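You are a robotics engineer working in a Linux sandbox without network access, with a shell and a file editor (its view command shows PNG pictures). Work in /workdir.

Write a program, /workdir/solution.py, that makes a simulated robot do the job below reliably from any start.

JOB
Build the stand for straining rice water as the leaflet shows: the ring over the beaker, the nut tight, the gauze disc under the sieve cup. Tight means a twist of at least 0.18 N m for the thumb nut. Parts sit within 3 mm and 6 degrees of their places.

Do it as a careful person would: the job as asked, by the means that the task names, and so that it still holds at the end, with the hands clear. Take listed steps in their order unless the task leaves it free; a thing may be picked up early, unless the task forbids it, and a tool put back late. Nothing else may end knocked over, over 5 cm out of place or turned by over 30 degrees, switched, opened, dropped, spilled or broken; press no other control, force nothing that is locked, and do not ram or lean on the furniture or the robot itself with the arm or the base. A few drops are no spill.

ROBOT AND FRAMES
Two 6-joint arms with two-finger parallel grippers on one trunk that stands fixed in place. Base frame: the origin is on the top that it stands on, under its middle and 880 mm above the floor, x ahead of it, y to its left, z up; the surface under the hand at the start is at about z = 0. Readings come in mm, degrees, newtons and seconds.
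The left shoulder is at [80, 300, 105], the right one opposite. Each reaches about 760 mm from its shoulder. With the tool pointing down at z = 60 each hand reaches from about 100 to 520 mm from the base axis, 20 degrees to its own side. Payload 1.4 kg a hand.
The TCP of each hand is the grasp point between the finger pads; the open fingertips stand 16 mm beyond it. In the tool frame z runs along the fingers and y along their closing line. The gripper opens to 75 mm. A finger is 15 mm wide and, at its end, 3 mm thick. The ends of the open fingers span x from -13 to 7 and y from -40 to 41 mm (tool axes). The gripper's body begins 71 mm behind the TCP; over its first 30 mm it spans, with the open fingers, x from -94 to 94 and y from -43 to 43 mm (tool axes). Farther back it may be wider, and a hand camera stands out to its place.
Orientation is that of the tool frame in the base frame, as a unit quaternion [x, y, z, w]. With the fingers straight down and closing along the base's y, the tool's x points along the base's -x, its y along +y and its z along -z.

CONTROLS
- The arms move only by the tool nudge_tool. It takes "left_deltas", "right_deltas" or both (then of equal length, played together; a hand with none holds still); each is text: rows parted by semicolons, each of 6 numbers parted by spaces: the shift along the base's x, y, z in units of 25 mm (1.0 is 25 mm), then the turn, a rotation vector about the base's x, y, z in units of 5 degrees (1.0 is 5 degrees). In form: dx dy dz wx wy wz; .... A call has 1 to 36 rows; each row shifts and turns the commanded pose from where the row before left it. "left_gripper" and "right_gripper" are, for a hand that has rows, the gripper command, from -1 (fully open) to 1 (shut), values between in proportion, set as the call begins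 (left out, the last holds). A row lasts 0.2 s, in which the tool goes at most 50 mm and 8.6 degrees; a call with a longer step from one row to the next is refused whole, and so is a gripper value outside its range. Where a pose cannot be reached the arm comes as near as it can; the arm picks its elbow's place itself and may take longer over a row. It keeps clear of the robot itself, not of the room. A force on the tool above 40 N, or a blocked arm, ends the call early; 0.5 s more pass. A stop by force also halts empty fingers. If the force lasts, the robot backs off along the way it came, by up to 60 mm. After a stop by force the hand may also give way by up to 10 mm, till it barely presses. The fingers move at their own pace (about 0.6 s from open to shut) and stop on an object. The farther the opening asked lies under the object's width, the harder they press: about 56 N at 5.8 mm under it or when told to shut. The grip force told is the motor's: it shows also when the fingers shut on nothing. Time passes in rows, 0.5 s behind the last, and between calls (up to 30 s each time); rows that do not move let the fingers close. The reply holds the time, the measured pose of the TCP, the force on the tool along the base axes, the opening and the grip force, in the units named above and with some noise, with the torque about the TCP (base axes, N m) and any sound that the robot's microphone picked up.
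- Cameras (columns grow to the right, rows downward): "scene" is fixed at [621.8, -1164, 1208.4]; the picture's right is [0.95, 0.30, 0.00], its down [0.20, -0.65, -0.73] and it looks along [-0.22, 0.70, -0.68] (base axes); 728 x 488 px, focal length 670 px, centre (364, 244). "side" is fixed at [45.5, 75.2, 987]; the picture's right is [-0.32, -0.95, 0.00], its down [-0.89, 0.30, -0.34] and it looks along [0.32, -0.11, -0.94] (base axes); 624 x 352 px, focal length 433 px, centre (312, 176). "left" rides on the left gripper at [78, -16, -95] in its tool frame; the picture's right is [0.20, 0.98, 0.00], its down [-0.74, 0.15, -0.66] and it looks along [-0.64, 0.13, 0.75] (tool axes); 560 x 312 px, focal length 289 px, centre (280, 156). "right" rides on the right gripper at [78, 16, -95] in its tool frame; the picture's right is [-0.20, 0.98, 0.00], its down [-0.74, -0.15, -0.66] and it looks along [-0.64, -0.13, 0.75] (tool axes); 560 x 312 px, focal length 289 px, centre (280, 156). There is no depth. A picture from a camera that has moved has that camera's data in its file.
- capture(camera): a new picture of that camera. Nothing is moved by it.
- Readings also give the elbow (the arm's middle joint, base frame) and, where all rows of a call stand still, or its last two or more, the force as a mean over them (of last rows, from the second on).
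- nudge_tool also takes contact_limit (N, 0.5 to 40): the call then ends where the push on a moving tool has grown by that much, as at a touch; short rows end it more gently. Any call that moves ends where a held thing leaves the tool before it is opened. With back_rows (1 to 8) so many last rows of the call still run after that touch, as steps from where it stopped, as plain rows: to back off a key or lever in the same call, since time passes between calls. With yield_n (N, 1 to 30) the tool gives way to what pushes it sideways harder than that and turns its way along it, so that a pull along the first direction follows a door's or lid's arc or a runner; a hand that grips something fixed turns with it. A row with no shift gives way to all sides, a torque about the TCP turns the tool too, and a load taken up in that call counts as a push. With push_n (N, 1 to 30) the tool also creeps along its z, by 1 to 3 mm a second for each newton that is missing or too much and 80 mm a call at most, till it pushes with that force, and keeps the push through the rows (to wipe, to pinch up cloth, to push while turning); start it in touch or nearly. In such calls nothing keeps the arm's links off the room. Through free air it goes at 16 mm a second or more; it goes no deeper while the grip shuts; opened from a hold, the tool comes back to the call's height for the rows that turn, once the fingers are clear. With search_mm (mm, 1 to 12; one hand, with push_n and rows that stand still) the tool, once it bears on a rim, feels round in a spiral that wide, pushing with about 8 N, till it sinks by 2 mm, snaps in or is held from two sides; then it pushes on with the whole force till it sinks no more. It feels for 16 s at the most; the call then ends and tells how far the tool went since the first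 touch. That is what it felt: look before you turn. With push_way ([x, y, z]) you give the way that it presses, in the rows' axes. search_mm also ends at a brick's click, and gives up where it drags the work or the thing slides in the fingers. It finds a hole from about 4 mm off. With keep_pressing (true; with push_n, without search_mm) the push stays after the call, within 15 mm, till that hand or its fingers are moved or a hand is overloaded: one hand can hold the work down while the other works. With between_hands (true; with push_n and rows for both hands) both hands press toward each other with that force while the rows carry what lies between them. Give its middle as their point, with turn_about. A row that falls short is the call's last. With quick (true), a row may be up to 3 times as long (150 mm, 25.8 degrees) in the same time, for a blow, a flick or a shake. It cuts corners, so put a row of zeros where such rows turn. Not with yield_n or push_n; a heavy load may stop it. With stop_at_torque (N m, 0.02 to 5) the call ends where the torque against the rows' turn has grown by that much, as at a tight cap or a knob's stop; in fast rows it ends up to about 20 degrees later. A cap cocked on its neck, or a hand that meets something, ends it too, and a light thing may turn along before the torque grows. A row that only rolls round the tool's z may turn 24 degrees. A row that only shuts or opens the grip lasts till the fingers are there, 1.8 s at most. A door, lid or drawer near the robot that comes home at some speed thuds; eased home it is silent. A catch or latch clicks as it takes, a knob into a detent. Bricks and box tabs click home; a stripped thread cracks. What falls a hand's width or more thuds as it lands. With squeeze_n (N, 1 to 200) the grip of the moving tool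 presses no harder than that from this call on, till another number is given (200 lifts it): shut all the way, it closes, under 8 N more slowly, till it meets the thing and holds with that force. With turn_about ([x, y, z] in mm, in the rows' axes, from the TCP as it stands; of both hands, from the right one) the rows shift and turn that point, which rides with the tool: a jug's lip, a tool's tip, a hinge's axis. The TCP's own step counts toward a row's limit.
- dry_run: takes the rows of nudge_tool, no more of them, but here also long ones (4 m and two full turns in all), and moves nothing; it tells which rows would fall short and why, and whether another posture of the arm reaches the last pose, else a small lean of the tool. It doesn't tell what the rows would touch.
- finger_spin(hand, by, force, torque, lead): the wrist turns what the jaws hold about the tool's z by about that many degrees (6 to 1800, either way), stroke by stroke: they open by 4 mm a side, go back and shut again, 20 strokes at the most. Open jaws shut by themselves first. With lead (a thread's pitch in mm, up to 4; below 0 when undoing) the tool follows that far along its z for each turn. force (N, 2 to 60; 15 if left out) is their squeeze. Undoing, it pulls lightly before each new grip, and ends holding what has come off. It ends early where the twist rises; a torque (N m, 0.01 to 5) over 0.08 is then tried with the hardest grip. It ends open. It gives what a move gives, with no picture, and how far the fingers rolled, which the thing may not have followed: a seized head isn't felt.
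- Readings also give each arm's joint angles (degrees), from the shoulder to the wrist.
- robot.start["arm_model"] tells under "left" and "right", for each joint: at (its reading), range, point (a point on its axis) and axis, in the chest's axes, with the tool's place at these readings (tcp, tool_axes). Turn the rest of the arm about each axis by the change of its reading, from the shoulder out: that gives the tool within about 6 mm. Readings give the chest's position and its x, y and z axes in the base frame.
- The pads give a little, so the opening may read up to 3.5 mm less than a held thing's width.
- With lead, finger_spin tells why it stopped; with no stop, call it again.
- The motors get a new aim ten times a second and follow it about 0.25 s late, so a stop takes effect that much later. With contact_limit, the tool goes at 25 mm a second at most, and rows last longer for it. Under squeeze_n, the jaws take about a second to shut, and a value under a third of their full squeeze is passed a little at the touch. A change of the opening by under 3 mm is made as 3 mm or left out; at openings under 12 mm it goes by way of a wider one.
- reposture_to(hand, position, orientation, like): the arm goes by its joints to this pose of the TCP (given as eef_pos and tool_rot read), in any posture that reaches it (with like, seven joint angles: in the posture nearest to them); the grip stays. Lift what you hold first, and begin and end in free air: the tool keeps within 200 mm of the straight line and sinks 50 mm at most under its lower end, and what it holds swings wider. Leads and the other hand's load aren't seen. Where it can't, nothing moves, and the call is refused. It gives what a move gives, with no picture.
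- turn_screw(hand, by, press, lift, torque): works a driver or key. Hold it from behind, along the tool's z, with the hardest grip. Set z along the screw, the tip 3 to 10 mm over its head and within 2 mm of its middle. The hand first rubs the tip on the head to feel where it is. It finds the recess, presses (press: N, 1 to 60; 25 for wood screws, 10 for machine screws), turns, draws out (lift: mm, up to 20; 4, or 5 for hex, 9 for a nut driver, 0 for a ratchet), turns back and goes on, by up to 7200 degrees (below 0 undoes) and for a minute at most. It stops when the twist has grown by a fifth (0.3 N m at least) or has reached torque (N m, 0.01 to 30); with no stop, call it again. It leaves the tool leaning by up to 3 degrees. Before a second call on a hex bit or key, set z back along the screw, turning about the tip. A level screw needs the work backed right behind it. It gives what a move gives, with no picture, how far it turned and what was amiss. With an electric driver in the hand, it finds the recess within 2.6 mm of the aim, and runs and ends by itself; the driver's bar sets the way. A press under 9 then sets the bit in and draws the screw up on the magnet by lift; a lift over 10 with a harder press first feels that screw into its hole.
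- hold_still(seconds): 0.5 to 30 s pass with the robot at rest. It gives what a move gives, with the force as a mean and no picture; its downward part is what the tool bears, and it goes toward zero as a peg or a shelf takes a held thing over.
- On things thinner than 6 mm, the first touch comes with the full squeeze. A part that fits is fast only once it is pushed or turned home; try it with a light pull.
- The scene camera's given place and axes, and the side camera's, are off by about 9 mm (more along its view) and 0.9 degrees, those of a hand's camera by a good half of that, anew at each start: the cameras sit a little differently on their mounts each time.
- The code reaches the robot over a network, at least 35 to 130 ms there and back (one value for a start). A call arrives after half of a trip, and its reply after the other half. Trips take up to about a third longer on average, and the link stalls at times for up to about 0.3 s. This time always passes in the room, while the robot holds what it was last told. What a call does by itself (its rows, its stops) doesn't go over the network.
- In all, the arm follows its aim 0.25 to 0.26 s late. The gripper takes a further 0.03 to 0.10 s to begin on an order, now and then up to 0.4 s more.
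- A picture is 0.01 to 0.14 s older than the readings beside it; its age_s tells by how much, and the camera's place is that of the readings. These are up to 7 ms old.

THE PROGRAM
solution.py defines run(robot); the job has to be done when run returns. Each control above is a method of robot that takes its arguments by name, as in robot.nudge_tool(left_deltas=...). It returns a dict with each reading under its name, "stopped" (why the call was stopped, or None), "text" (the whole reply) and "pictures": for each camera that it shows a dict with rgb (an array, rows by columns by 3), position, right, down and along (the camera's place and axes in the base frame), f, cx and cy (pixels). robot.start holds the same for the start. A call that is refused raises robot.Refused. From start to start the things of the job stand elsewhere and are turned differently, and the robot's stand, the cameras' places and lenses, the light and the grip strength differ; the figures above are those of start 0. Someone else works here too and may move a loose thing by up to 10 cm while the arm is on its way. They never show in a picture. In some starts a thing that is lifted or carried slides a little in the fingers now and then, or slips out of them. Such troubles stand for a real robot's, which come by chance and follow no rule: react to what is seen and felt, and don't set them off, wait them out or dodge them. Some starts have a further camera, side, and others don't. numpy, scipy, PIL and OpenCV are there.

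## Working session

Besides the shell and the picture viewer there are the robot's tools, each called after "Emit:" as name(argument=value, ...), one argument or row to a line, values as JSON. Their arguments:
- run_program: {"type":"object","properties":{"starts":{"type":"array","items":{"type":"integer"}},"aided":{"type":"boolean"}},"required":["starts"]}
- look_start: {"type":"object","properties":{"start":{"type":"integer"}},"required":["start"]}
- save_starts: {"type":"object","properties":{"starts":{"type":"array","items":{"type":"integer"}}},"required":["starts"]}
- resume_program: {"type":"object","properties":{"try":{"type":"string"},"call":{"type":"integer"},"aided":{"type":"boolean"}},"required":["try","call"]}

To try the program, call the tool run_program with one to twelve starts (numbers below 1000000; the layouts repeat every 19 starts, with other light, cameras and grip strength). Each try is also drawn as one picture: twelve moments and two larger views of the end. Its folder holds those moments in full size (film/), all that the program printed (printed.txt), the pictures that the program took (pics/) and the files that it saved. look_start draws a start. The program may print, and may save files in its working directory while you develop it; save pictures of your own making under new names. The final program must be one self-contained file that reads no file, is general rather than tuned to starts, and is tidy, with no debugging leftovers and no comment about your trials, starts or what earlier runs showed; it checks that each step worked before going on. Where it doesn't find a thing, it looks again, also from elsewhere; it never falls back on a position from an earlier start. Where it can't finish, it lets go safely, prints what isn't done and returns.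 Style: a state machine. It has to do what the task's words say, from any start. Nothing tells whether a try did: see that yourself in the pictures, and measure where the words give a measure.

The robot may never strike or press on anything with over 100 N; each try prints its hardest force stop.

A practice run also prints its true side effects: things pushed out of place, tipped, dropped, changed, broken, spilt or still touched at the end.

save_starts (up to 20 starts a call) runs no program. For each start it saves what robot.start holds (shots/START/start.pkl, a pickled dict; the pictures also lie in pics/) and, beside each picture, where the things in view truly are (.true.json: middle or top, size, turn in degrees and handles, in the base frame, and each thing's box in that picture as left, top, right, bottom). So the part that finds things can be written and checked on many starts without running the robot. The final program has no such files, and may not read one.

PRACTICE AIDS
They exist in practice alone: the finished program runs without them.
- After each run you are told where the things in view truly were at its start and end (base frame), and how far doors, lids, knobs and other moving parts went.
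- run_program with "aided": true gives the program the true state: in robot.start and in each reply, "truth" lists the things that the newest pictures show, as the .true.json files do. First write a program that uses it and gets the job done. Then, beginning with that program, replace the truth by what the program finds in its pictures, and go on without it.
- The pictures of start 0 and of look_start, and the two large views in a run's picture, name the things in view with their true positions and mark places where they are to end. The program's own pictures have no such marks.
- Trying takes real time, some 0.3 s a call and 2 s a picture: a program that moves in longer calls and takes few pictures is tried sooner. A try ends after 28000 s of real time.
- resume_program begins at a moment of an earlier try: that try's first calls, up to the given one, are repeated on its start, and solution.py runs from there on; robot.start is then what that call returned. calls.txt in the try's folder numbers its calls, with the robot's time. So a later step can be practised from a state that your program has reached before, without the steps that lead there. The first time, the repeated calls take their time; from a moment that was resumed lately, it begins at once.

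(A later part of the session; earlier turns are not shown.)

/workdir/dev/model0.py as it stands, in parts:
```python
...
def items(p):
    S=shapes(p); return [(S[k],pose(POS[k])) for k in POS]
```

```bash
cd /workdir && cat src/70_job.py
```

```text
# --------------------------------------------------------------------------------------------------------- job

SNUG, TIGHT = .18, .42      # N m as the motors tell it, which is up to 0.15 more than the nut gets
LIMITS = (2.8, 2.5, 5, 5)   # for the faults of a part on its place
TALLEST = 100               # how high a loose part may stand
PATIENCE = 10               # setbacks with one part before it is given up


def within(*tolerances):
    """Weights for a miss of a pose: mm along the three axes, then degrees about them."""
    return np.diag(1 / np.array(tolerances, float))


class Job:
    """The state machine. Each state is a method that returns the next state, or None at the end."""

    def __init__(self, robot):
        self.robot = robot
        self.arms = {hand: Arm(hand, robot.start) for hand in HANDS}
        self.belief = Belief(self.arms, robot.start)
        self.eyes = Eyes(robot, self.arms, self.belief)
        self.planner = Planner(self.arms, self.belief, self.eyes)
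        self.mover = Mover(robot, self.arms, self.belief, self.planner)
        self.todo, self.plan, self.cameras = list(PARTS), None, HANDS
        self.name = self.todo[0]        # the part in turn
        self.setbacks, self.failed_holds, self.eyepoints, self.nut_heights = 0, [], [], []

    def run(self, state):
        while state:
            try:
                state = state()
            except (Setback, self.robot.Refused) as trouble:
                print(f'{self.name}: {trouble}')
                self.setbacks += 1
                state = self.recover if self.setbacks <= PATIENCE + 2 else self.abandon

    # ------------------------------------------------------------------------------------------------ helpers

    def seat(self, name):
        """Where a part belongs, on the thing under it as that stands now."""
        part = PARTS[name]
        seat = self.belief.pose(part.base) @ pose(part.seat)
        square = part.base in FIXTURES or len(PARTS[part.base].headings) > 0
        return seat @ yawed(wrap(heading(seat), 90) * square - heading(seat))

    def ahead(self, name):
        """The places of the parts that are still to be put on before this one."""
        seats = {}
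        for other in self.todo[:self.todo.index(name)]:
            with self.belief.supposing(seats):
                seats[other] = self.seat(other)
        return seats

    def shut_in(self, name):
        """Whether a part would be hard to get at once those before it are in place."""
        if name not in self.todo[1:] or name not in self.belief or PARTS[name].base in self.todo:
            return False
        now = self.planner.taking(name)[1].min()
        with self.belief.supposing(self.ahead(name)):
            return self.planner.taking(name)[1].min() > now + 2

    def faults(self, name):
        """By how much a part is off its place: sideways and in height in mm, in lean and in turn in degrees."""
        T = inverse(self.seat(name)) @ self.belief.pose(name)
        turned = min((abs(wrap(heading(T) - way)) for way in PARTS[name].headings), default=0)
        return np.array([norm(place(T, PARTS[name].mesh.centre[2] * Z)[:2]), abs(T[2, 3]), tilt(T), turned])

    def goal(self):
        return self.seat(self.name) @ yawed(self.plan.spin) if self.plan.stop is None else self.plan.stop

    def misfit(self):
        """The step from the present part's goal to where it is."""
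        return gap(self.goal(), self.belief.pose(self.name))

    def tool_for(self, T):
        return T @ inverse(self.belief.values[self.name])

    def key(self):
        """The point of the held part that meets its guide first, in the tool's frame."""
        return place(self.belief.values[self.name], PARTS[self.name].key * Z)

    def park(self, *hands):
        """Draws hands back to their sides; one that finds no way is tried again after the other."""
        for hand in hands * 2:
            side = 1 if hand == 'left' else -1
            joints = self.arms[hand].chain.solve(pose((230, 300 * side, 200), aim(-20 * side, 20)))[0]
            if abs(joints - self.belief.joints(hand)).max() > 5:
                self.mover.visit(hand, [joints])

    def unsettle(self, spread):
        """Allows for small shifts of what has been built so far, and for the post's play in its socket."""
        built = [name for name in PARTS if name not in self.todo]
        for name in built:
            self.belief.widen(name, spread * np.array([1, 1, .6, 1, 1, 1.5]) * (.4 if name == 'post' else 1))
        self.belief.sway([name for name in built if name != 'beaker'], place(self.seat('post'), 20 * Z), spread)

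    def gripping(self):
        width = self.plan.grip.width
        return max(width - 5, .5) < self.arms[self.plan.hand].width < width + 5

    def over_place(self):
        """Whether the part in turn is on or over its place."""
        T = inverse(self.seat(self.name)) @ self.belief.pose(self.name)
        return norm(T[:2, 3]) < 12 and T[2, 3] > -6 and tilt(T) < 25

    def watch(self):
        """Makes sure that the part is still in the hand, and finds how it lies there."""
        self.unsettle(.15)
        if not self.gripping() or self.eyes.look(self.cameras, self.name) is False:
            raise Setback('not seen in the hand')
        if len(PARTS[self.name].headings) == 4:     # the pads turn a square part square to themselves
            held = self.belief.values[self.name]
            self.belief.values[self.name] = held @ yawed(wrap(bearing(inverse(held)), 90))

    def missing(self):
        return [name for name in PARTS if name not in self.belief]

    def views(self, targets, count):
        """Moves the cameras to one view of the target points after another, and yields the hand for each."""
        for hand in (HANDS if targets[:, 1].mean() > 0 else HANDS[::-1]) * count:
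            with self.planner.keeping_above(TALLEST if self.missing() else 0):
                self.park(OTHER[hand])
                postures = self.planner.viewpoints(hand, targets, (190, 240, 290), [self.name], tried=self.eyepoints)
                arrived = self.mover.visit(hand, postures)
            if arrived:
                self.eyepoints.append(origin(self.belief.camera(hand)[0]))
                yield hand

    def sighted(self):
        """The cameras that see the part in turn, if need be from elsewhere."""
        name = self.name
        if self.eyes.look(self.cameras, name):
            return self.cameras
        targets = place(self.belief.pose(name), PARTS[name].mesh.samples[:24])
        return next(([hand] for hand in self.views(targets, 2) if self.eyes.look([hand], name)), [])

    # ------------------------------------------------------------------------------------------------- states

    def survey(self):
        """Looks at the board from both sides, and finds it and the parts."""
        belief, eyes = self.belief, self.eyes
        for place_x, place_y, yaw, pitch in ((235, 215, 36, 12), (200, 230, 40, 20), (260, 260, 55, 15)):
            for hand, side in zip(HANDS, (1, -1)):
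                self.mover.command(hand, pose((place_x, place_y * side, 175), aim(-yaw * side, pitch)))
            for hand in HANDS:
                eyes.capture(hand)
            first = next((hand for hand in HANDS if eyes.find_board(hand)), None)
            if first:
                break
        else:
            print('the parts board is not found')
            return self.report
        eyes.fit([OTHER[first]], list(FIXTURES), 70)
        for hand in HANDS:
            eyes.set_balance(hand)
            eyes.fit([hand], [hand])
        for name in PARTS:
            eyes.search(HANDS, name)
        return self.seek if self.missing() else self.choose

    def choose(self):
        """Decides how the part in turn is taken and put."""
        name = self.name = 'nut' if self.shut_in('nut') else self.todo[0]
        self.setbacks += .25
        if self.setbacks > PATIENCE:
            return self.withdraw
        if name not in self.belief:
            return self.seek
        if PARTS[name].threaded and self.nut_heights and self.over_place():
            self.mover.reach(self.plan.hand, backed(self.nut_start()[0], 6))
            return self.stroke
        if self.over_place() and (self.faults(name) < LIMITS).all() and not PARTS[name].threaded:
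            return self.advance
        try:
            self.plan = self.planner.plan(name, self.seat(name), None, self.failed_holds, self.ahead(name))
        except Setback:
            self.belief.forget(name)
            raise
        return self.approach

    def seek(self):
        """Looks for the missing parts at one spot after another."""
        name, seat = self.name, self.seat(self.name)
        spots = [(-110, 140), (40, 160), (-110, -140), (100, -100), (-220, 110), (-220, -100), (-40, 0), (110, 60)]
        spots = [np.r_[spot, 20] for spot in spots] + [origin(seat) + PARTS[name].entry * Z]
        if self.plan:
            spots.sort(key=lambda spot: norm(spot[:2] - origin(self.belief.pose(self.plan.hand))[:2]))
        for spot in spots:
            for hand in self.views(circle(50, 0, 12) + spot, 1):
                self.eyes.look([hand])
                for part in self.missing():
                    self.eyes.search([hand], part, hints=[seat] * (part == name))
                if not self.missing():
                    return self.choose
        if name in self.belief:
            return self.choose
        self.setbacks += PATIENCE // 2
        raise Setback('not found')

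    def approach(self):
        """Brings the open hand before the part and makes sure that it still lies there."""
        name, plan, belief = self.name, self.plan, self.belief
        self.park(OTHER[plan.hand])
        planned = belief.pose(name)
        self.mover.reach(plan.hand, backed(planned @ plan.hold, 40))
        if self.eyes.look([plan.hand], name) is False:
            belief.forget(name)
            return self.choose
        self.eyes.doubt([plan.hand], name)
        change = gap(planned, belief.pose(name))
        return self.choose if norm(change[:3]) > 6 or norm(change[3:]) > 8 else self.grasp

    def grasp(self):
        name, plan, belief, mover = self.name, self.plan, self.belief, self.mover
        hand = plan.hand
        mover.jaws(hand, plan.grip.opening)
        for height, weights in ((16, within(2.5, 2.5, 4, 2.5, 2.5, 2.5)), (0, within(1.3, 1.3, 2, 2, 2, 2))):
            goal = backed(belief.pose(name) @ plan.hold, height)
            mover.line(hand, goal)
            mover.trim(hand, goal, (0, 0, 10), weights, 6)
            if height and self.eyes.look([hand], name) is False:
                raise Setback('lost from sight')
        mover.jaws(hand, 0, PARTS[name].squeeze)
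        belief.attach(name, hand)
        if not self.gripping():
            raise Setback('missed')
        return self.lift

    def lift(self):
        name, hand, part = self.name, self.plan.hand, PARTS[self.name]
        height = origin(self.belief.pose(name))[2]
        rise = origin(self.seat(name))[2] + part.stages[0] - height if self.over_place() else part.draw * (height < 90)
        self.mover.line(hand, raised(self.belief.pose(hand), max(rise, 0)), free=False)
        self.cameras = [hand]
        self.watch()
        return self.carry

    def carry(self):
        """Brings the part over its place, and the other hand's camera to where it sees that from the side."""
        name, hand, part = self.name, self.plan.hand, PARTS[self.name]
        held = replace(self.plan, hold=inverse(self.belief.values[name]))
        self.plan = self.planner.plan(name, self.seat(name), held, (), self.ahead(name), self.setbacks > PATIENCE)
        self.park(OTHER[hand])
        goal = self.goal()
        if self.plan.stop is not None:
            self.mover.reach(hand, self.tool_for(raised(goal, 30)), 16)
            return self.set_down
        self.mover.reach(hand, self.tool_for(raised(goal, part.stages[0])), 16)
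        mouth = place(goal, (part.entry + part.key) * Z)
        targets = mouth + np.vstack([circle(min(part.mesh.radius, 30), z, 8) for z in (-12, 0, 12, 24)])
        sight = mouth - origin(self.belief.camera(hand)[0])
        pressing = self.planner.solve(hand, self.tool_for(raised(goal, -12)))[0]
        postures = self.planner.viewpoints(OTHER[hand], targets, (190, 230, 280, 340), (name, part.base), sight,
                                           self.eyepoints, [pressing])
        if self.mover.visit(OTHER[hand], postures):
            self.cameras = [OTHER[hand], hand]
            self.eyepoints.append(origin(self.belief.camera(OTHER[hand])[0]))
        return self.align

    def set_down(self):
        """Stands the part on the board, to take it again in a better way."""
        hand, mover = self.plan.hand, self.mover
        self.watch()
        goal = self.tool_for(raised(self.goal(), 8))
        mover.line(hand, goal, 4)
        mover.trim(hand, goal, self.key(), within(6, 6, 4, 1.5, 1.5, 4))
        mover.dip(hand, self.key(), self.misfit()[2] + 3, 1)
        return self.release

    def align(self):
        """Lowers the part stage by stage, and lines it up so that a dip takes it into its guide."""
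        hand, part, mover = self.plan.hand, PARTS[self.name], self.mover
        stages = list(part.stages[1:])
        for _ in range(10):
            self.watch()
            if (norm(gap(self.plan.hold, inverse(self.belief.values[self.name])).reshape(2, 3)) > 7).any():
                raise Setback('slid in the fingers')
            key, arc = self.key(), mover.arc(hand, self.key())
            goal = self.tool_for(raised(self.goal(), stages[0]))
            goal = pose((arc + Z) * (part.entry - part.stages[-1])) @ goal
            weights = within(part.slack, part.slack, 3, 2, 2, 2.5)
            weights[:2, 2] = arc[:2] / part.slack
            miss = mover.miss(hand, goal, key)
            if len(stages) == 1 and abs(weights @ miss).max() < 1:
                break
            if abs(miss[2]) > 8:
                mover.line(hand, raised(goal, 2), 4)
            if len(stages) > 1:
                stages.pop(0)
                mover.trim(hand, goal, key, within(2, 2, 4, 3, 3, 3), 3)
            else:
                mover.trim(hand, goal, key, np.diag([1.8, 1.8, 1.15, 1.4, 1.4, 1.3]) @ weights)
        return self.insert

    def insert(self):
        """Lowers the part into its guide and presses it home."""
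        hand, part, mover = self.plan.hand, PARTS[self.name], self.mover
        key, goal = self.key(), self.tool_for(self.goal())

        def height():
            return -mover.miss(hand, goal, key)[2]
        mover.dip(hand, key, height() - part.entry + 4, part.push)
        if part.threaded:
            self.watch()
            if self.misfit()[2] > part.entry - 3.5:
                mover.feel_in(hand, 4)
                self.unsettle(.5)
                self.watch()
            if norm(self.misfit()[:2]) > 2.5 or self.misfit()[2] > part.entry - 3.5:
                raise Setback('not on the stud')
            return self.screw
        if height() > part.entry - 2:
            mover.press(hand, key, part.push, 2)
        while 2.5 < height() < part.entry - 1:
            before = height()
            mover.line(hand, raised(goal, max(before - 14, -1)), 3, free=False)
            if before - height() < 2:
                break
        mover.press(hand, key, part.push)
        self.unsettle(.5)
        self.watch()
        before = np.inf
        for wiggle in (.3, .5, .5, .5, .5):
            if not 2 < self.misfit()[2] < before - .7:
                break
            before = self.misfit()[2] if wiggle > .3 else np.inf
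            mover.press(hand, self.key(), part.push * 1.5, part.push * wiggle)
            self.watch()
        if self.misfit()[2] > part.entry / 2:
            raise Setback('does not go in')
        return self.release

    def screw(self):
        """Starts the nut on its thread with the grip that carried it."""
        name, hand, belief = self.name, self.plan.hand, self.belief
        self.park(OTHER[hand])
        self.cameras, self.nut_heights = [hand], [self.misfit()[2]]
        belief.detach(name)
        turns = self.planner.sweep(name, hand, self.plan.grip, pose(-origin(belief.pose(name))) @ belief.pose(hand))
        self.spin(min(turns, default=-15), 2)
        return self.stroke

    def spin(self, angle, force):
        """Turns the gripped nut briskly; tells whether it went freely."""
        hand, centre = self.plan.hand, origin(self.belief.pose(self.name))
        try:
            self.mover.swing(hand, centre, angle, free=False, force=force, stop_at_torque=.15)
        except Resistance:
            return False
        return self.arms[hand].wrench[5] < SNUG

    def nut_start(self):
        """The tool pose from which the hand can turn the nut farthest, and the bearing at which that turn ends."""
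        hold = self.plan.grip.hold(0, 45)
        turns = self.planner.sweep(self.name, self.plan.hand, self.plan.grip, hold)
        if len(turns) < 5:
            raise Setback('no room to turn it')
        return yawed(turns[-1], origin(self.belief.pose(self.name))) @ hold, turns[0]

    def regrip(self, squeeze):
        """Lets go of the nut and takes it again as far back as the hand can; gives the turn that it has before it."""
        name, hand, belief, mover = self.name, self.plan.hand, self.belief, self.mover
        (start, end), centre = self.nut_start(), origin(belief.pose(name))
        mover.jaws(hand, self.plan.grip.opening)
        mover.swing(hand, centre, bearing(start) - bearing(belief.pose(hand)), raised(start, 2), 12)
        belief.reset(name, raised(self.seat(name), self.misfit()[2]), [.4, .4, .7, 1, 1, 0])
        if not self.eyes.look([hand], name) or norm(self.misfit()[:2]) > 4:
            belief.forget(name)
            raise Setback('not seen on the stud')
        self.nut_heights.append(self.misfit()[2])
        if len(self.nut_heights) > 10 and self.nut_heights[-11] - self.nut_heights[-1] < 1:
            raise Setback('does not run down the thread')
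        start = pose(origin(belief.pose(name)) - centre) @ start
        mover.trim(hand, start, (0, 0, 10), within(1.3, 1.3, 1.7, 3, 3, 4), 6)
        mover.jaws(hand, 0, squeeze)
        if not self.gripping():
            raise Setback('missed on the stud')
        return end - bearing(belief.pose(hand))

    def stroke(self):
        """Runs the nut down by one sweep of the hand."""
        return self.stroke if self.spin(self.regrip(PARTS[self.name].squeeze), 1) else self.tighten

    def tighten(self):
        """Turns the nut on in short steps with a hard grip, till the twist shows that it is tight."""
        hand, arm = self.plan.hand, self.arms[self.plan.hand]
        for _ in range(int(-self.regrip(56) / 7)):
            self.mover.swing(hand, origin(self.belief.pose(self.name)), -7, pace=3, free=False)
            if arm.wrench[5] > TIGHT:
                return self.release
        return self.tighten if arm.wrench[5] > SNUG else self.stroke

    def let_go(self):
        """Opens the fingers and draws the hand back."""
        hand, mover = self.plan.hand, self.mover
        if self.name in self.belief.holders:
            self.belief.detach(self.name)
        mover.jaws(hand, self.plan.grip.opening)
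        mover.line(hand, backed(self.belief.pose(hand), 35), free=False)
        mover.jaws(hand, WIDEST)

    def release(self):
        self.let_go()
        return self.check if self.setbacks <= PATIENCE else self.withdraw

    def check(self):
        """Sees whether the part has stayed where it was put."""
        name = self.name
        self.unsettle(.5)
        cameras = self.sighted()
        if not cameras:
            self.belief.forget(name)
            raise Setback('not seen where it was put')
        if self.misfit()[2] > 2:
            self.eyes.adopt(cameras, name, [(T, [1, 1, 1, 2, 2, 3], 1) for T in (self.belief.pose(name), self.goal())])
        if self.plan.stop is not None:
            return self.choose
        if (self.faults(name) > LIMITS).any():
            raise Setback('does not sit right')
        return self.advance

    def advance(self):
        """Goes on to the next part."""
        self.eyes.loose.discard(self.name)
        self.todo.remove(self.name)
        self.setbacks, self.failed_holds, self.eyepoints, self.plan = 0, [], [], None
        self.park(*HANDS)
        return self.choose if self.todo else self.review

    def recover(self):
        """After a setback, goes on with the part if it is still held, and else frees the hand and looks for it anew."""
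        name = self.name
        if name in self.belief.holders:
            if self.gripping() and self.eyes.look([self.plan.hand], name) is not False:
                return self.lift
            self.belief.forget(name)
        if self.plan:
            self.failed_holds.append(self.plan.hold)
            if self.arms[self.plan.hand].width < WIDEST - 5:
                self.let_go()
        if name not in self.todo or self.setbacks > PATIENCE:
            return self.withdraw
        return self.choose if name in self.belief else self.seek

    def review(self):
        """Looks the finished stand over with the hands off it; what has shifted counts as not done."""
        self.unsettle(.7)
        for hand in self.views(place(self.belief.pose('post'), grid((-40, 40), (-140, 20), (0, 100, 200))), 1):
            self.eyes.look([hand])
        self.todo = [name for name in PARTS if (self.faults(name) > LIMITS).any()]
        return self.withdraw

    def withdraw(self):
        self.park(*HANDS)
        return self.report

    def abandon(self):
        """The last resort: lowers a hand that holds something till it touches, lets go and lifts the hands."""
        for hand in HANDS:
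            deltas, gripper = hand + '_deltas', hand + '_gripper'
            if hand in self.belief.holders.values():
                self.robot.nudge_tool(**{deltas: '; '.join(['0 0 -.3 0 0 0'] * 36)}, contact_limit=8)
            self.robot.nudge_tool(**{deltas: '0 0 0 0 0 0', gripper: -1})
            self.robot.nudge_tool(**{deltas: '; '.join(['0 0 .5 0 0 0'] * 6)})
        return self.report

    def report(self):
        print('Not done: ' + ', '.join(self.todo) if self.todo else 'The stand is built.')


def run(robot):
    job = Job(robot)
    job.run(job.survey)
```

```bash
cd /workdir && ./L 024_start4 618 660 220 | head -120
```

```text
619 == choose ['disc'] t=1048.8
619 plan right pitch 25 bearing 47 > 30 STOP [-80 130 12 0 0 -15]
619 == approach ['cup'] t=1048.8
619 route r 3 to [-31 -139 86] [28 2 112 43 81 -19]
622 look r cup True at [6.9 -159 12 0 0 3] TRUE [28 -158 29] t0 y3.0 err [1 0.1 0] t0 | fix=0.47 cup=0.61(1.8)
622 search cup True [7.3 -158.9 11.7 0.1 -0.2 3.8] TRUE [28 -158 29] t0 y3.0 err [1.3 0.5 -0.2] t0 | cup=0.16(0.5) cup=0.61(1.9) cup=0.61(1.9) cup=0.14(0.4) cup=0.18(0.6) cup=0.14(0.4)
622 == grasp ['cup'] t=1059.3
624 jaws r (26,) 27.0
626 line r off [-0.1 0.3 2.3 0.2 -0.1 0.2] F [0.1 0.1 1] w 27.0
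626 trim True 0 [-0.1 0.3 2.3 0.2 -0.1 0.2]
627 look r cup True at [7 -158.9 11.9 0.1 -0.1 3.2] TRUE [28 -158 29] t0 y3.0 err [1.1 0.3 -0.1] t0 | fix=0.54 cup=0.60(1.8)
628 line r off [0.2 1.3 0.8 0 -0.1 -0.1] F [-0.4 -0.2 1.7] w 27.0
628 trim True 0 [0.2 1.3 0.8 0 -0.1 -0.1]
630 jaws r (0, 35) 3.3
630 == lift ['cup'] t=1072.7
631 line r off [0 0.1 -0.9 -0.2 0.7 -0.1] F [0.1 -0.1 -1.5] w 3.3
632 look r cup True misfit [87.4 -286.8 23.9 -0.3 0.5 20.4] slip [-1 0.1 0.7 -0.9 0.2 -2.3] TRUE [29 -155 53] t1 y6.0 err [0.6 0.4 -0.3] t1 | fix=0.41 cup=0.61(1.8)
632 == carry ['cup'] t=1074.7
632 plan right pitch 25 bearing 48 > 28 STOP [-80 130 12 0 0 -15]
632 == recover ['cup'] t=1074.7
633 look r cup True misfit [88.3 -285.8 26 -0.1 0.3 21] slip [0 0 0.1 -0.3 0 -0.5] TRUE [30 -154 55] t0 y6.0 err [0.4 0.5 -0.1] t0 | fix=0.18 fix=0.41 cup=0.61(1.9)
633 == lift ['cup'] t=1074.7
634 line r off [-0.9 0.1 -1.1 -0.2 0.4 0.1] F [-0.1 0.8 -2.7] w 3.3
635 look r cup True misfit [86.3 -286.7 47.7 -0.4 1 21.1] slip [0 0 0.1 -0.3 0 -0.5] TRUE [28 -155 77] t1 y6.0 err [0.5 0.8 -0.7] t1 | fix=0.40 fix=0.40 cup=0.61(1.9)
635 == carry ['cup'] t=1087.9
635 plan right pitch 25 bearing 48 > 27 STOP [-80 130 12 0 0 -15]
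635 route r 4 to [-103 163 76] [68 46 51 63 105 37]
639 == recover ['cup'] t=1113.4
640 look r cup True misfit [-50.1 -25.8 53.9 -2.7 1.3 4.4] slip [0.1 0 -0.1 -0.1 0 -0.3] TRUE [-109 101 82] t3 y-11.0 err [1 0 0.6] t3 | fix=0.40 fix=0.40 cup=0.55(1.7)
640 == lift ['cup'] t=1113.4
641 line r off [1 -0.1 -0.9 -0.1 0.1 -0.1] F [-1.5 -3 -2.9] w 3.3
642 look r cup True misfit [-49.7 -25.7 77.9 -2.9 1.4 4.4] slip [0.1 -0.1 -0.1 -0.1 0 -0.3] TRUE [-109 101 107] t3 y-11.0 err [1.5 0.1 -0.4] t3 | fix=0.42 cup=0.55(1.7)
642 == carry ['cup'] t=1116.2
642 plan right pitch 25 bearing 31 > 27 STOP [-80 130 12 0 0 -15]
642 route r 2 to [-102 163 76] [68 46 51 63 105 37]
644 == recover ['cup'] t=1120.9
645 look r cup True misfit [-49.2 -23.1 78.4 -2.6 1.4 4.6] slip [0 0 0 -0.1 0 -0.1] TRUE [-108 104 107] t3 y-11.0 err [1 -0.4 0.1] t3 | fix=0.43 cup=0.55(1.7)
645 == lift ['cup'] t=1120.9
646 line r off [-0.1 -0.3 -0.4 -0.1 0 0] F [0.2 2.1 1.7] w 3.3
647 look r cup True misfit [-49.3 -23.5 77.9 -2.7 1.4 4.6] slip [0 0 0 -0.1 0 -0.1] TRUE [-108 104 107] t3 y-11.0 err [0.9 -0.7 -0.4] t3 | fix=0.44 cup=0.55(1.7)
647 == carry ['cup'] t=1122.3
647 plan right pitch 25 bearing 31 > 26 STOP [-80 130 12 0 0 -15]
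647 route r 2 to [-102 163 76] [68 46 51 63 105 37]
649 == recover ['cup'] t=1126.5
650 look r cup True misfit [-49.5 -23.6 77.5 -2.7 1.5 4.5] slip [0 0 0 0 0 0] TRUE [-108 104 106] t3 y-11.0 err [0.7 -0.8 0.1] t3 | fix=0.44 cup=0.55(1.7)
650 == lift ['cup'] t=1126.5
651 line r off [-0.3 0.6 0 0 -0.1 0.1] F [-1.5 -4.3 -2.5] w 3.3
652 look r cup True misfit [-50.2 -23.3 102.4 -2.8 1.6 4.6] slip [0.1 0 0 0 0.1 0] TRUE [-108 104 131] t3 y-11.0 err [0 -0.4 0] t3 | fix=0.44 cup=0.55(1.7)
652 == carry ['cup'] t=1128.8
652 plan right pitch 25 bearing 31 > 26 STOP [-80 130 12 0 0 -15]
652 route r 3 to [-102 163 76] [68 46 51 63 105 37]
654 == recover ['cup'] t=1133.1
655 look r cup True misfit [-46.9 -21.4 93 -3.1 2 4.3] slip [0 0 0 0 0 -0.1] TRUE [-105 106 121] t4 y-11.0 err [0.4 -0.6 0.5] t4 | fix=0.45 cup=0.55(1.7)
655 == lift ['cup'] t=1133.1
656 line r off [0.4 0 -0.1 0 0 -0.1] F [-0.9 -2.8 -1.6] w 3.3
657 look r cup True misfit [-46.7 -21.4 93 -3.1 2 4.3] slip [0 0 0 0 0 -0.2] TRUE [-105 106 121] t4 y-11.0 err [0.6 -0.6 0.4] t4 | fix=0.45 cup=0.55(1.7)
657 == carry ['cup'] t=1134.6
657 plan right pitch 25 bearing 31 > 26 STOP [-80 130 12 0 0 -15]
657 route r 3 to [-102 163 76] [68 47 51 63 105 37]
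659 REFUSED reposture_to it found no way there; nothing moved
659 == recover ['cup'] t=1138.6
660 look r cup True misfit [-28.5 -39.6 76.2 -6.1 3 4.2] slip [-0.1 0 0 0.1 -0.1 0.1] TRUE [-86 88 105] t7 y-11.0 err [0 0.1 -0.5] t7 | fix=0.44 cup=0.56(1.7)
660 == lift ['cup'] t=1138.6
```

```bash
cd /workdir && cat dev/surv.py | head -80; cat dev/hook.py
```

```text
"""replays the survey of a recorded run"""
exec(open('/workdir/dev/show.py').read().split("if __name__")[0])
class Replay(Rec):
    Refused=RuntimeError
    def reposture_to(s,**k):
        r=s.calls[s.i][2]; s.i+=1; return r
def survey(run):
    R=Replay(run); R.i,R.k=1,0; j=Job(R); j.survey(); return R,j
def truth_of(R,name='measuring beaker'):
    t={x['name']:x for c in R.calls[:6] if isinstance(c[2],dict) and c[2].get('truth') for x in (c[2]['truth']['things'] if isinstance(c[2]['truth'],dict) else c[2]['truth'])}
    return np.array(t[name]['centre'])-np.array(t['strainer parts board']['centre'])*[1,1,0]


# ======================= development hook (not part of the final program)
import pickle, time, traceback, copy
np.set_printoptions(precision=1, suppress=True, linewidth=220)
LOG = open('log.txt', 'w')
TRUTH, SNAPS, JOB, RATES = {}, [], [], []
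TNAME = {'post': 'square post', 'cone': 'filter cone', 'lid': 'sieve lid', 'nut': 'thumb nut', 'disc': 'gauze disc', 'ring': 'ring arm', 'cup': 'sieve cup', 'beaker': 'measuring beaker', 'foot': 'stand foot'}
class Recorder:
    def __init__(self, robot):
        self.robot, self.start, self.Refused, self.calls, self.shots = robot, robot.start, robot.Refused, [], 0
        self.calls.append(('start', {}, robot.start)); self.truth(robot.start)
    def truth(self, r):
        t = r.get('truth')
        if t:
            for x in (t['things'] if isinstance(t, dict) else t): TRUTH[x['name']] = dict(x, call=len(self.calls))
    def __getattr__(self, name):
        def call(**kw):
            try: r = getattr(self.robot, name)(**kw)
            except self.Refused as e:
                self.calls.append((name, kw, str(e))); say('REFUSED', name, str(e)[:200]); raise
            slim = dict(r); slim['pictures'] = {k: {a: b for a, b in v.items() if a != 'rgb'} for k, v in (r.get('pictures') or {}).items()}
            self.shots += len(slim['pictures']); self.truth(r)
            self.calls.append((name, kw, slim))
            if r.get('stopped'): say('STOPPED', r['stopped'])
            for line in r.get('text', '').splitlines():
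                if 'sound' in line or 'heard' in line: say('SOUND', line)
            return r
        return call
def say(*a):
    print('%3d' % (len(JOB[0].robot.calls) - 1), *a, file=LOG); LOG.flush()
def wrap_method(cls, name, after, before=None):
    if not hasattr(cls, name): return
    old = getattr(cls, name)
    def new(self, *a, **k):
        if before: before(self, *a, **k)
        n = len(JOB[0].robot.calls); out = old(self, *a, **k); after(self, out, len(JOB[0].robot.calls) - n, *a, **k); return out
    new.__name__ = name; setattr(cls, name, new)
def p6(T): return np.r_[origin(T), rotvec(axes(T))]
POINTS = {}
def checkpoint(j):
    skip = ('robot', 'arms', 'belief', 'eyes', 'planner', 'mover', 'views', 'chain', 'plan', 'random')
    d = {k: {a: b for a, b in vars(o).items() if a not in skip} for k, o in dict(job=j, belief=j.belief, eyes=j.eyes, **j.arms).items()}
    d['belief']['covariance'] = d['belief']['covariance'].astype(np.float32)
    if j.plan: d['plan'] = dict(vars(j.plan), grip=next((n, i) for n in PARTS for i, g in enumerate(PARTS[n].grips) if g is j.plan.grip))
    return pickle.dumps(d)
def resume(j, data):
    d = pickle.loads(data); d['belief']['covariance'] = d['belief']['covariance'].astype(float)
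    for k, o in dict(job=j, belief=j.belief, eyes=j.eyes, **j.arms).items(): vars(o).update(d[k])
    if 'plan' in d: n, i = d['plan']['grip']; j.plan = Plan(**dict(d['plan'], grip=PARTS[n].grips[i]))
    for h in HANDS: j.eyes.views[h] = View(j.robot.start['pictures'][h])
def state_hook(name):
    old = getattr(Job, name)
    def new(self):
        POINTS[len(self.robot.calls) - 1] = (name, checkpoint(self))
        say('==', name, [self.name], 't=%s' % next((c[2]['t'] for c in self.robot.calls[::-1] if isinstance(c[2], dict) and 't' in c[2]), 0)); return old(self)
    new.__name__ = name; setattr(Job, name, new)
for _n in 'survey choose seek approach grasp lift carry align insert release check recover screw stroke tighten finish set_down review give_up advance withdraw abandon report'.split():
    if hasattr(Job, _n): state_hook(_n)
def versus(name):
    t, b = TRUTH.get(TNAME.get(name)), TRUTH.get('strainer parts board'); j = JOB[0]
    if not t or not b or name not in j.belief or t['call'] < len(j.robot.calls) - 3: return ''
    T = j.belief.pose(name); c = np.array(t['centre']) - np.array(b['centre']) * [1, 1, 0]
    return 'TRUE %s t%s y%s err %s t%.0f' % (c, t['tilt'], t['yaw'], place(T, THINGS[name].mesh.centre) - c, tilt(T))
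def snap(self, hands, focus=None, *a, **k):
    j = JOB[0]; b = self.belief
    SNAPS.append(dict(call=len(j.robot.calls), shot=j.robot.shots, hands=list(hands), focus=focus, args=(a, k), saved=b.save(), holders=dict(b.holders), seen_at=dict(b.seen_at),
                      arms={h: {k: copy.copy(v) for k, v in vars(a).items() if k != 'chain'} for h, a in self.arms.items()},
                      eyes={k: copy.copy(v) for k, v in vars(self).items() if k not in ('robot', 'arms', 'belief', 'views')}))
def after_look(self, out, n, hands, focus=None, *a, **k):
    j = JOB[0]; s = ''; SNAPS[-1]['after'] = self.belief.save(); SNAPS[-1]['truth'] = copy.deepcopy(TRUTH)
    if focus and focus in self.belief:
        if focus in self.belief.holders and j.plan and j.todo and focus == j.name:
            s = 'misfit %s slip %s' % (j.misfit(), gap(inverse(j.plan.hold), self.belief.values[focus]))
        else: s = 'at %s' % p6(self.belief.pose(focus))
    say('look', ''.join(h[0] for h in hands), focus, out, s, versus(focus), '|', ' '.join(RATES)); RATES.clear()
wrap_method(Eyes, 'look', after_look, snap)
def after_fit(self, out, n, hands, names, *a, **k): RATES.append('%s=%.2f' % (names[0][:4] if len(names) == 1 else 'fix', out))
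wrap_method(Eyes, 'fit', after_fit)
def after_rate(self, out, n, hands, name, *a, **k): RATES[-1] += '(%.1f)' % out
wrap_method(Eyes, 'rate', after_rate)
def after_search(self, out, n, hands, name, *a, **k):
    say('search', name, out, p6(self.belief.pose(name)) if name in self.belief else '', versus(name), '|', ' '.join(RATES[-6:])); RATES.clear()
wrap_method(Eyes, 'search', after_search)
def after_trim(self, out, n, hand, goal, key, tol, *a, **k):
    T = self.belief.pose(hand); say('trim', out, n, np.r_[place(T, key) - place(goal, key), gap(goal, T)[3:]])
wrap_method(Mover, 'trim', after_trim)
def after_line(self, out, n, hand, goal, *a, **k): say('line', hand[0], 'off', gap(goal, self.belief.pose(hand)), 'F', self.arms[hand].wrench[:3], 'w', self.arms[hand].width)
wrap_method(Mover, 'line', after_line)
def after_swing(self, out, n, hand, centre, angle, *a, **k):
    arm = self.arms[hand]
    with np.printoptions(precision=2): say('swing %.0f to %.1f' % (angle, bearing(self.belief.pose(hand))), 'tcp', place(self.belief.pose(hand), (0, 0, 11)) - centre, 'F', arm.wrench[:3].round(1), 'T', arm.wrench[3:], 'lag', arm.command - arm.reading, 'w', arm.width)
wrap_method(Mover, 'swing', after_swing)
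def after_push(self, out, n, hand, *a, **k):
    j = JOB[0]; say('dip/press', a[1:], j.misfit() if j.name in self.belief else '')
wrap_method(Mover, 'dip', after_push); wrap_method(Mover, 'press', after_push)
def after_jaws(self, out, n, hand, *a, **k): say('jaws', hand[0], a, self.arms[hand].width)
wrap_method(Mover, 'jaws', after_jaws)
def after_plan(self, p, n, name, seat, *a, **k):
    g = seat @ yawed(p.spin) if p.stop is None else p.stop
    say('plan', p.hand, 'pitch %.0f bearing %.0f > %.0f' % (tilt(p.hold @ pose(R=np.diag([-1, 1, -1.]))), bearing(self.belief.pose(name) @ p.hold), bearing(g @ p.hold)), '' if p.stop is None else 'STOP %s' % p6(p.stop))
wrap_method(Planner, 'plan', after_plan)
def after_route(self, out, n, hand, goal, *a, **k): say('route', hand[0], len(out), 'to', origin(self.tools(hand, goal)).round(), goal.round())
wrap_method(Planner, 'route', after_route)
def run(robot):
    rec = Recorder(robot); t0 = time.process_time(); state = None
    if 'RESUME' in globals():
        import base64, zlib
        rec.start, (state, data), TRUTH0 = pickle.loads(zlib.decompress(base64.b85decode(RESUME))); rec.calls[0] = ('start', {}, rec.start); TRUTH.update(TRUTH0)
    job = Job(rec); JOB[:] = [job]
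    try:
        if state: resume(job, data); job.mover.read(robot.start) if 't' in robot.start else None
        if 'setup' in globals(): setup(job)
        job.run(getattr(job, globals().get('STATE', state)) if state else job.survey)
    except Exception:
        print(traceback.format_exc()[-1200:])
    finally:
        print('calls', len(rec.calls), 'pictures', rec.shots, 'cpu %.0f' % (time.process_time() - t0))
        pickle.dump((rec.calls, SNAPS), open('calls.pkl', 'wb')); pickle.dump((rec.start, POINTS, TRUTH), open('points.pkl', 'wb')); LOG.close()

_adv = Job.advance
def advance(self):
    say('DONE', self.name, self.faults(self.name), versus(self.name)); return _adv(self)
Job.advance = advance
```

```bash
cd /workdir && cat > dev/short.py <<'EOF'
import sys,pickle,re,glob
import numpy as np
for run in sys.argv[1:]:
  for d in sorted(glob.glob(f'/workdir/runs/{run}*')):
    calls=pickle.load(open(d+'/calls.pkl','rb'))[0]
    for i,(n,k,r) in enumerate(calls):
        if isinstance(r,dict) and 'out of reach' in r.get('text',''):
            h='left' if 'left_deltas' in k else 'right'
            print(d[-11:],i,h[0],[l[:260] for l in r['text'].splitlines() if 'reach' in l], r[h+'_joint angles'], r[h+'_eef_pos'], 'rows',k.get(h+'_deltas','').count(';')+1)
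        elif isinstance(r,str): print(d[-11:],i,'REFUSED',{a:(np.round(b,2).tolist() if not isinstance(b,str) else b) for a,b in k.items()})
EOF
python3 dev/short.py 024 2>&1 | cut -c1-480 | head -60
```

```text
024_start11 79 r ['right hand out of reach, approached as far as the arm can: row 6 (row 6: the arm would meet the other arm; short by 4.0 mm and 0.0 degrees)'] [63.6, 42.1, 0.0, 61.1, 34.4, 78.9, -7.7] [293.7, 229.3, 98.3] rows 7
024_start11 124 r ['right hand out of reach, approached as far as the arm can: row 30 (row 30: the arm would meet the other arm; short by 10.0 mm and 2.0 degrees)'] [64.2, 39.3, 0.0, 58.3, 75.6, 115.3, 58.5] [286.3, 83.3, 95.1] rows 36
/024_start4 638 r ['right hand out of reach, approached as far as the arm can: row 13 (row 13: the arm would meet the other arm; short by 8.0 mm and 1.0 degrees)'] [70.4, 36.3, 0.0, 61.0, 64.9, 104.9, 36.5] [232.9, 134.0, 105.4] rows 24
/024_start4 643 r ['right hand out of reach, approached as far as the arm can: row 1 (row 1: the arm would meet the other arm; short by 17.0 mm and 3.0 degrees)'] [70.3, 38.2, 0.0, 52.2, 71.7, 104.7, 36.5] [234.0, 136.5, 130.3] rows 7
/024_start4 648 r ['right hand out of reach, approached as far as the arm can: row 1 (row 1: the arm would meet the other arm; short by 15.0 mm and 2.0 degrees)'] [70.3, 38.2, 0.0, 52.2, 71.6, 104.6, 36.5] [234.0, 136.4, 130.0] rows 6
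/024_start4 653 r ['right hand out of reach, approached as far as the arm can: row 2 (row 2: the arm would meet the other arm; short by 6.0 mm and 1.0 degrees)'] [69.9, 42.1, 0.0, 41.5, 79.0, 104.4, 36.5] [237.0, 138.1, 146.4] rows 9
/024_start4 658 r ['right hand out of reach, approached as far as the arm can: row 4 (row 4: the arm would meet the other arm; short by 34.0 mm and 5.0 degrees)'] [67.0, 41.5, 0.0, 46.8, 76.7, 103.8, 33.6] [256.1, 121.9, 127.3] rows 9
/024_start4 659 REFUSED {'hand': 'right', 'position': [256.1, 121.9, 127.3], 'like': [67.0, 41.5, 0.0, 46.8, 76.7, 103.8, 33.6], 'orientation': [-0.27, 0.95, 0.02, 0.17]}
/024_start4 664 r ['right hand out of reach, approached as far as the arm can: row 6 (row 6: the arm would meet the other arm; short by 9.0 mm and 1.0 degrees)'] [67.1, 38.2, 0.0, 50.6, 72.6, 103.3, 32.8] [256.2, 126.3, 137.3] rows 11
/024_start4 669 r ['right hand out of reach, approached as far as the arm can: row 1 (row 1: the arm would meet the other arm; short by 11.0 mm and 2.0 degrees)'] [67.1, 38.2, 0.0, 50.6, 72.0, 103.3, 32.8] [257.4, 128.1, 137.2] rows 6
/024_start4 674 r ['right hand out of reach, approached as far as the arm can: row 1 (row 1: the arm would meet the other arm; short by 8.0 mm and 1.0 degrees)'] [66.9, 38.3, 0.0, 50.6, 71.9, 103.4, 32.8] [259.4, 127.6, 137.1] rows 6
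/024_start4 679 r ['right hand out of reach, approached as far as the arm can: row 1 (row 1: the arm would meet the other arm; short by 10.0 mm and 1.0 degrees)'] [66.8, 38.3, 0.0, 50.6, 71.8, 103.3, 33.0] [259.9, 128.3, 136.7] rows 6
/024_start5 64 REFUSED {'hand': 'right', 'position': [239.85, 180.54, 114.13], 'like': [71.1, 32.6, 0.0, 68.7, 45.0, 96.8, 8.7], 'orientation': [-0.48, 0.82, 0.15, 0.26]}
/024_start5 65 r ['right hand out of reach, approached as far as the arm can: row 1 (row 1: the arm would meet the other arm; short by 12.0 mm and 1.0 degrees)'] [71.1, 32.7, 0.0, 68.7, 45.0, 96.8, 8.7] [238.3, 179.2, 113.9] rows 5
/024_start5 66 REFUSED {'hand': 'right', 'position': [238.3, 179.2, 113.9], 'like': [71.1, 32.7, 0.0, 68.7, 45.0, 96.8, 8.7], 'orientation': [-0.48, 0.83, 0.14, 0.26]}
/024_start5 67 REFUSED {'hand': 'right', 'position': [238.3, 179.19, 113.88], 'like': [71.1, 32.7, 0.0, 68.7, 45.0, 96.8, 8.7], 'orientation': [-0.48, 0.83, 0.14, 0.26]}
/024_start5 68 r ['right hand out of reach, approached as far as the arm can: row 1 (row 1: the arm would meet the other arm; short by 11.0 mm and 3.0 degrees)'] [71.0, 32.7, 0.0, 68.8, 45.0, 96.8, 8.7] [238.5, 179.0, 113.4] rows 9
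/024_start5 69 REFUSED {'hand': 'right', 'position': [238.5, 179.0, 113.4], 'like': [71.0, 32.7, 0.0, 68.8, 45.0, 96.8, 8.7], 'orientation': [-0.48, 0.83, 0.14, 0.26]}
/024_start5 70 REFUSED {'hand': 'right', 'position': [238.49, 178.96, 113.38], 'like': [71.0, 32.7, 0.0, 68.8, 45.0, 96.8, 8.7], 'orientation': [-0.48, 0.83, 0.14, 0.26]}
/024_start5 71 r ['right hand out of reach, approached as far as the arm can: row 1 (row 1: the arm would meet the other arm; short by 11.0 mm and 3.0 degrees)'] [70.9, 32.8, 0.0, 68.9, 44.9, 96.7, 8.6] [239.2, 178.6, 111.6] rows 16
/024_start5 72 REFUSED {'hand': 'right', 'position': [239.2, 178.6, 111.6], 'like': [70.9, 32.8, 0.0, 68.9, 44.9, 96.7, 8.6], 'orientation': [-0.48, 0.83, 0.14, 0.26]}
/024_start5 73 REFUSED {'hand': 'right', 'position': [239.23, 178.61, 111.62], 'like': [70.9, 32.8, 0.0, 68.9, 44.9, 96.7, 8.6], 'orientation': [-0.48, 0.83, 0.14, 0.26]}
/024_start5 499 r ['right hand out of reach, approached as far as the arm can: row 8 (row 8: the arm would meet the other arm; short by 10.0 mm and 1.0 degrees)'] [72.1, 34.1, 0.0, 63.6, 59.4, 105.3, 27.9] [229.3, 145.6, 113.7] rows 22
/024_start5 504 r ['right hand out of reach, approached as far as the arm can: row 3 (row 3: the arm would meet the other arm; short by 9.0 mm and 1.0 degrees)'] [70.9, 37.4, 0.0, 55.7, 63.7, 106.4, 26.2] [245.7, 149.9, 125.7] rows 9
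/024_start5 507 r ['right hand out of reach, approached as far as the arm can: row 1 (row 1: the arm would meet the other arm; short by 6.0 mm and 1.0 degrees)'] [70.9, 37.4, 0.0, 55.7, 63.8, 106.3, 26.2] [245.5, 149.9, 126.2] rows 7
/024_start5 510 r ['right hand out of reach, approached as far as the arm can: row 1 (row 1: the arm would meet the other arm; short by 6.0 mm and 2.0 degrees)'] [70.9, 37.4, 0.0, 55.7, 63.8, 106.3, 26.1] [245.5, 149.7, 126.2] rows 7
/024_start5 513 r ['right hand out of reach, approached as far as the arm can: row 1 (row 1: the arm would meet the other arm; short by 5.0 mm and 1.0 degrees)'] [70.9, 37.4, 0.0, 55.7, 63.8, 106.3, 26.2] [245.5, 149.8, 126.2] rows 7
/024_start5 516 r ['right hand out of reach, approached as far as the arm can: row 1 (row 1: the arm would meet the other arm; short by 6.0 mm and 2.0 degrees)'] [70.9, 37.4, 0.0, 55.7, 63.8, 106.3, 26.1] [245.6, 149.7, 126.2] rows 7
/024_start5 519 r ['right hand out of reach, approached as far as the arm can: row 1 (row 1: the arm would meet the other arm; short by 5.0 mm and 1.0 degrees)'] [70.9, 37.4, 0.0, 55.7, 63.8, 106.3, 26.2] [245.6, 149.7, 126.2] rows 7
/024_start5 522 r ['right hand out of reach, approached as far as the arm can: row 1 (row 1: the arm would meet the other arm; short by 6.0 mm and 2.0 degrees)'] [70.9, 37.4, 0.0, 55.7, 63.8, 106.3, 26.1] [245.7, 149.7, 126.2] rows 7
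/024_start5 525 r ['right hand out of reach, approached as far as the arm can: row 1 (row 1: the arm would meet the other arm; short by 5.0 mm and 1.0 degrees)'] [70.9, 37.4, 0.0, 55.7, 63.9, 106.3, 26.1] [245.6, 149.6, 126.2] rows 7
/024_start5 528 r ['right hand out of reach, approached as far as the arm can: row 1 (row 1: the arm would meet the other arm; short by 6.0 mm and 1.0 degrees)'] [70.9, 37.4, 0.0, 55.6, 63.9, 106.3, 26.1] [245.4, 149.7, 126.1] rows 7
/024_start5 531 r ['right hand out of reach, approached as far as the arm can: row 1 (row 1: the arm would meet the other arm; short by 6.0 mm and 1.0 degrees)'] [70.9, 37.4, 0.0, 55.7, 63.9, 106.3, 26.2] [245.6, 149.6, 126.2] rows 7
/024_start5 534 r ['right hand out of reach, approached as far as the arm can: row 1 (row 1: the arm would meet the other arm; short by 6.0 mm and 1.0 degrees)'] [70.9, 37.4, 0.0, 55.7, 63.9, 106.3, 26.2] [245.7, 149.6, 126.1] rows 7
/024_start5 537 l ['left hand out of reach, approached as far as the arm can: row 1 (row 1: the arm would meet the other arm; short by 10.0 mm and 0.0 degrees)'] [-3.6, -28.0, 0.0, 107.4, 84.1, 80.2, -20.6] [215.2, 296.5, 200.0] rows 6
/024_start5 538 r ['right hand out of reach, approached as far as the arm can: row 1 (row 1: the arm would meet the other arm; short by 7.0 mm and 0.0 degrees)'] [70.9, 37.4, 0.0, 55.7, 63.8, 106.3, 26.2] [245.3, 149.7, 126.2] rows 36
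/024_start5 540 r ['right hand out of reach, approached as far as the arm can: row 6 (row 6: joint 4 at its end (1 is at the shoulder); short by 14.0 mm and 0.0 degrees)'] [70.6, 49.9, 0.0, 19.8, 90.1, 106.5, 26.0] [244.8, 139.8, 178.0] rows 6
```

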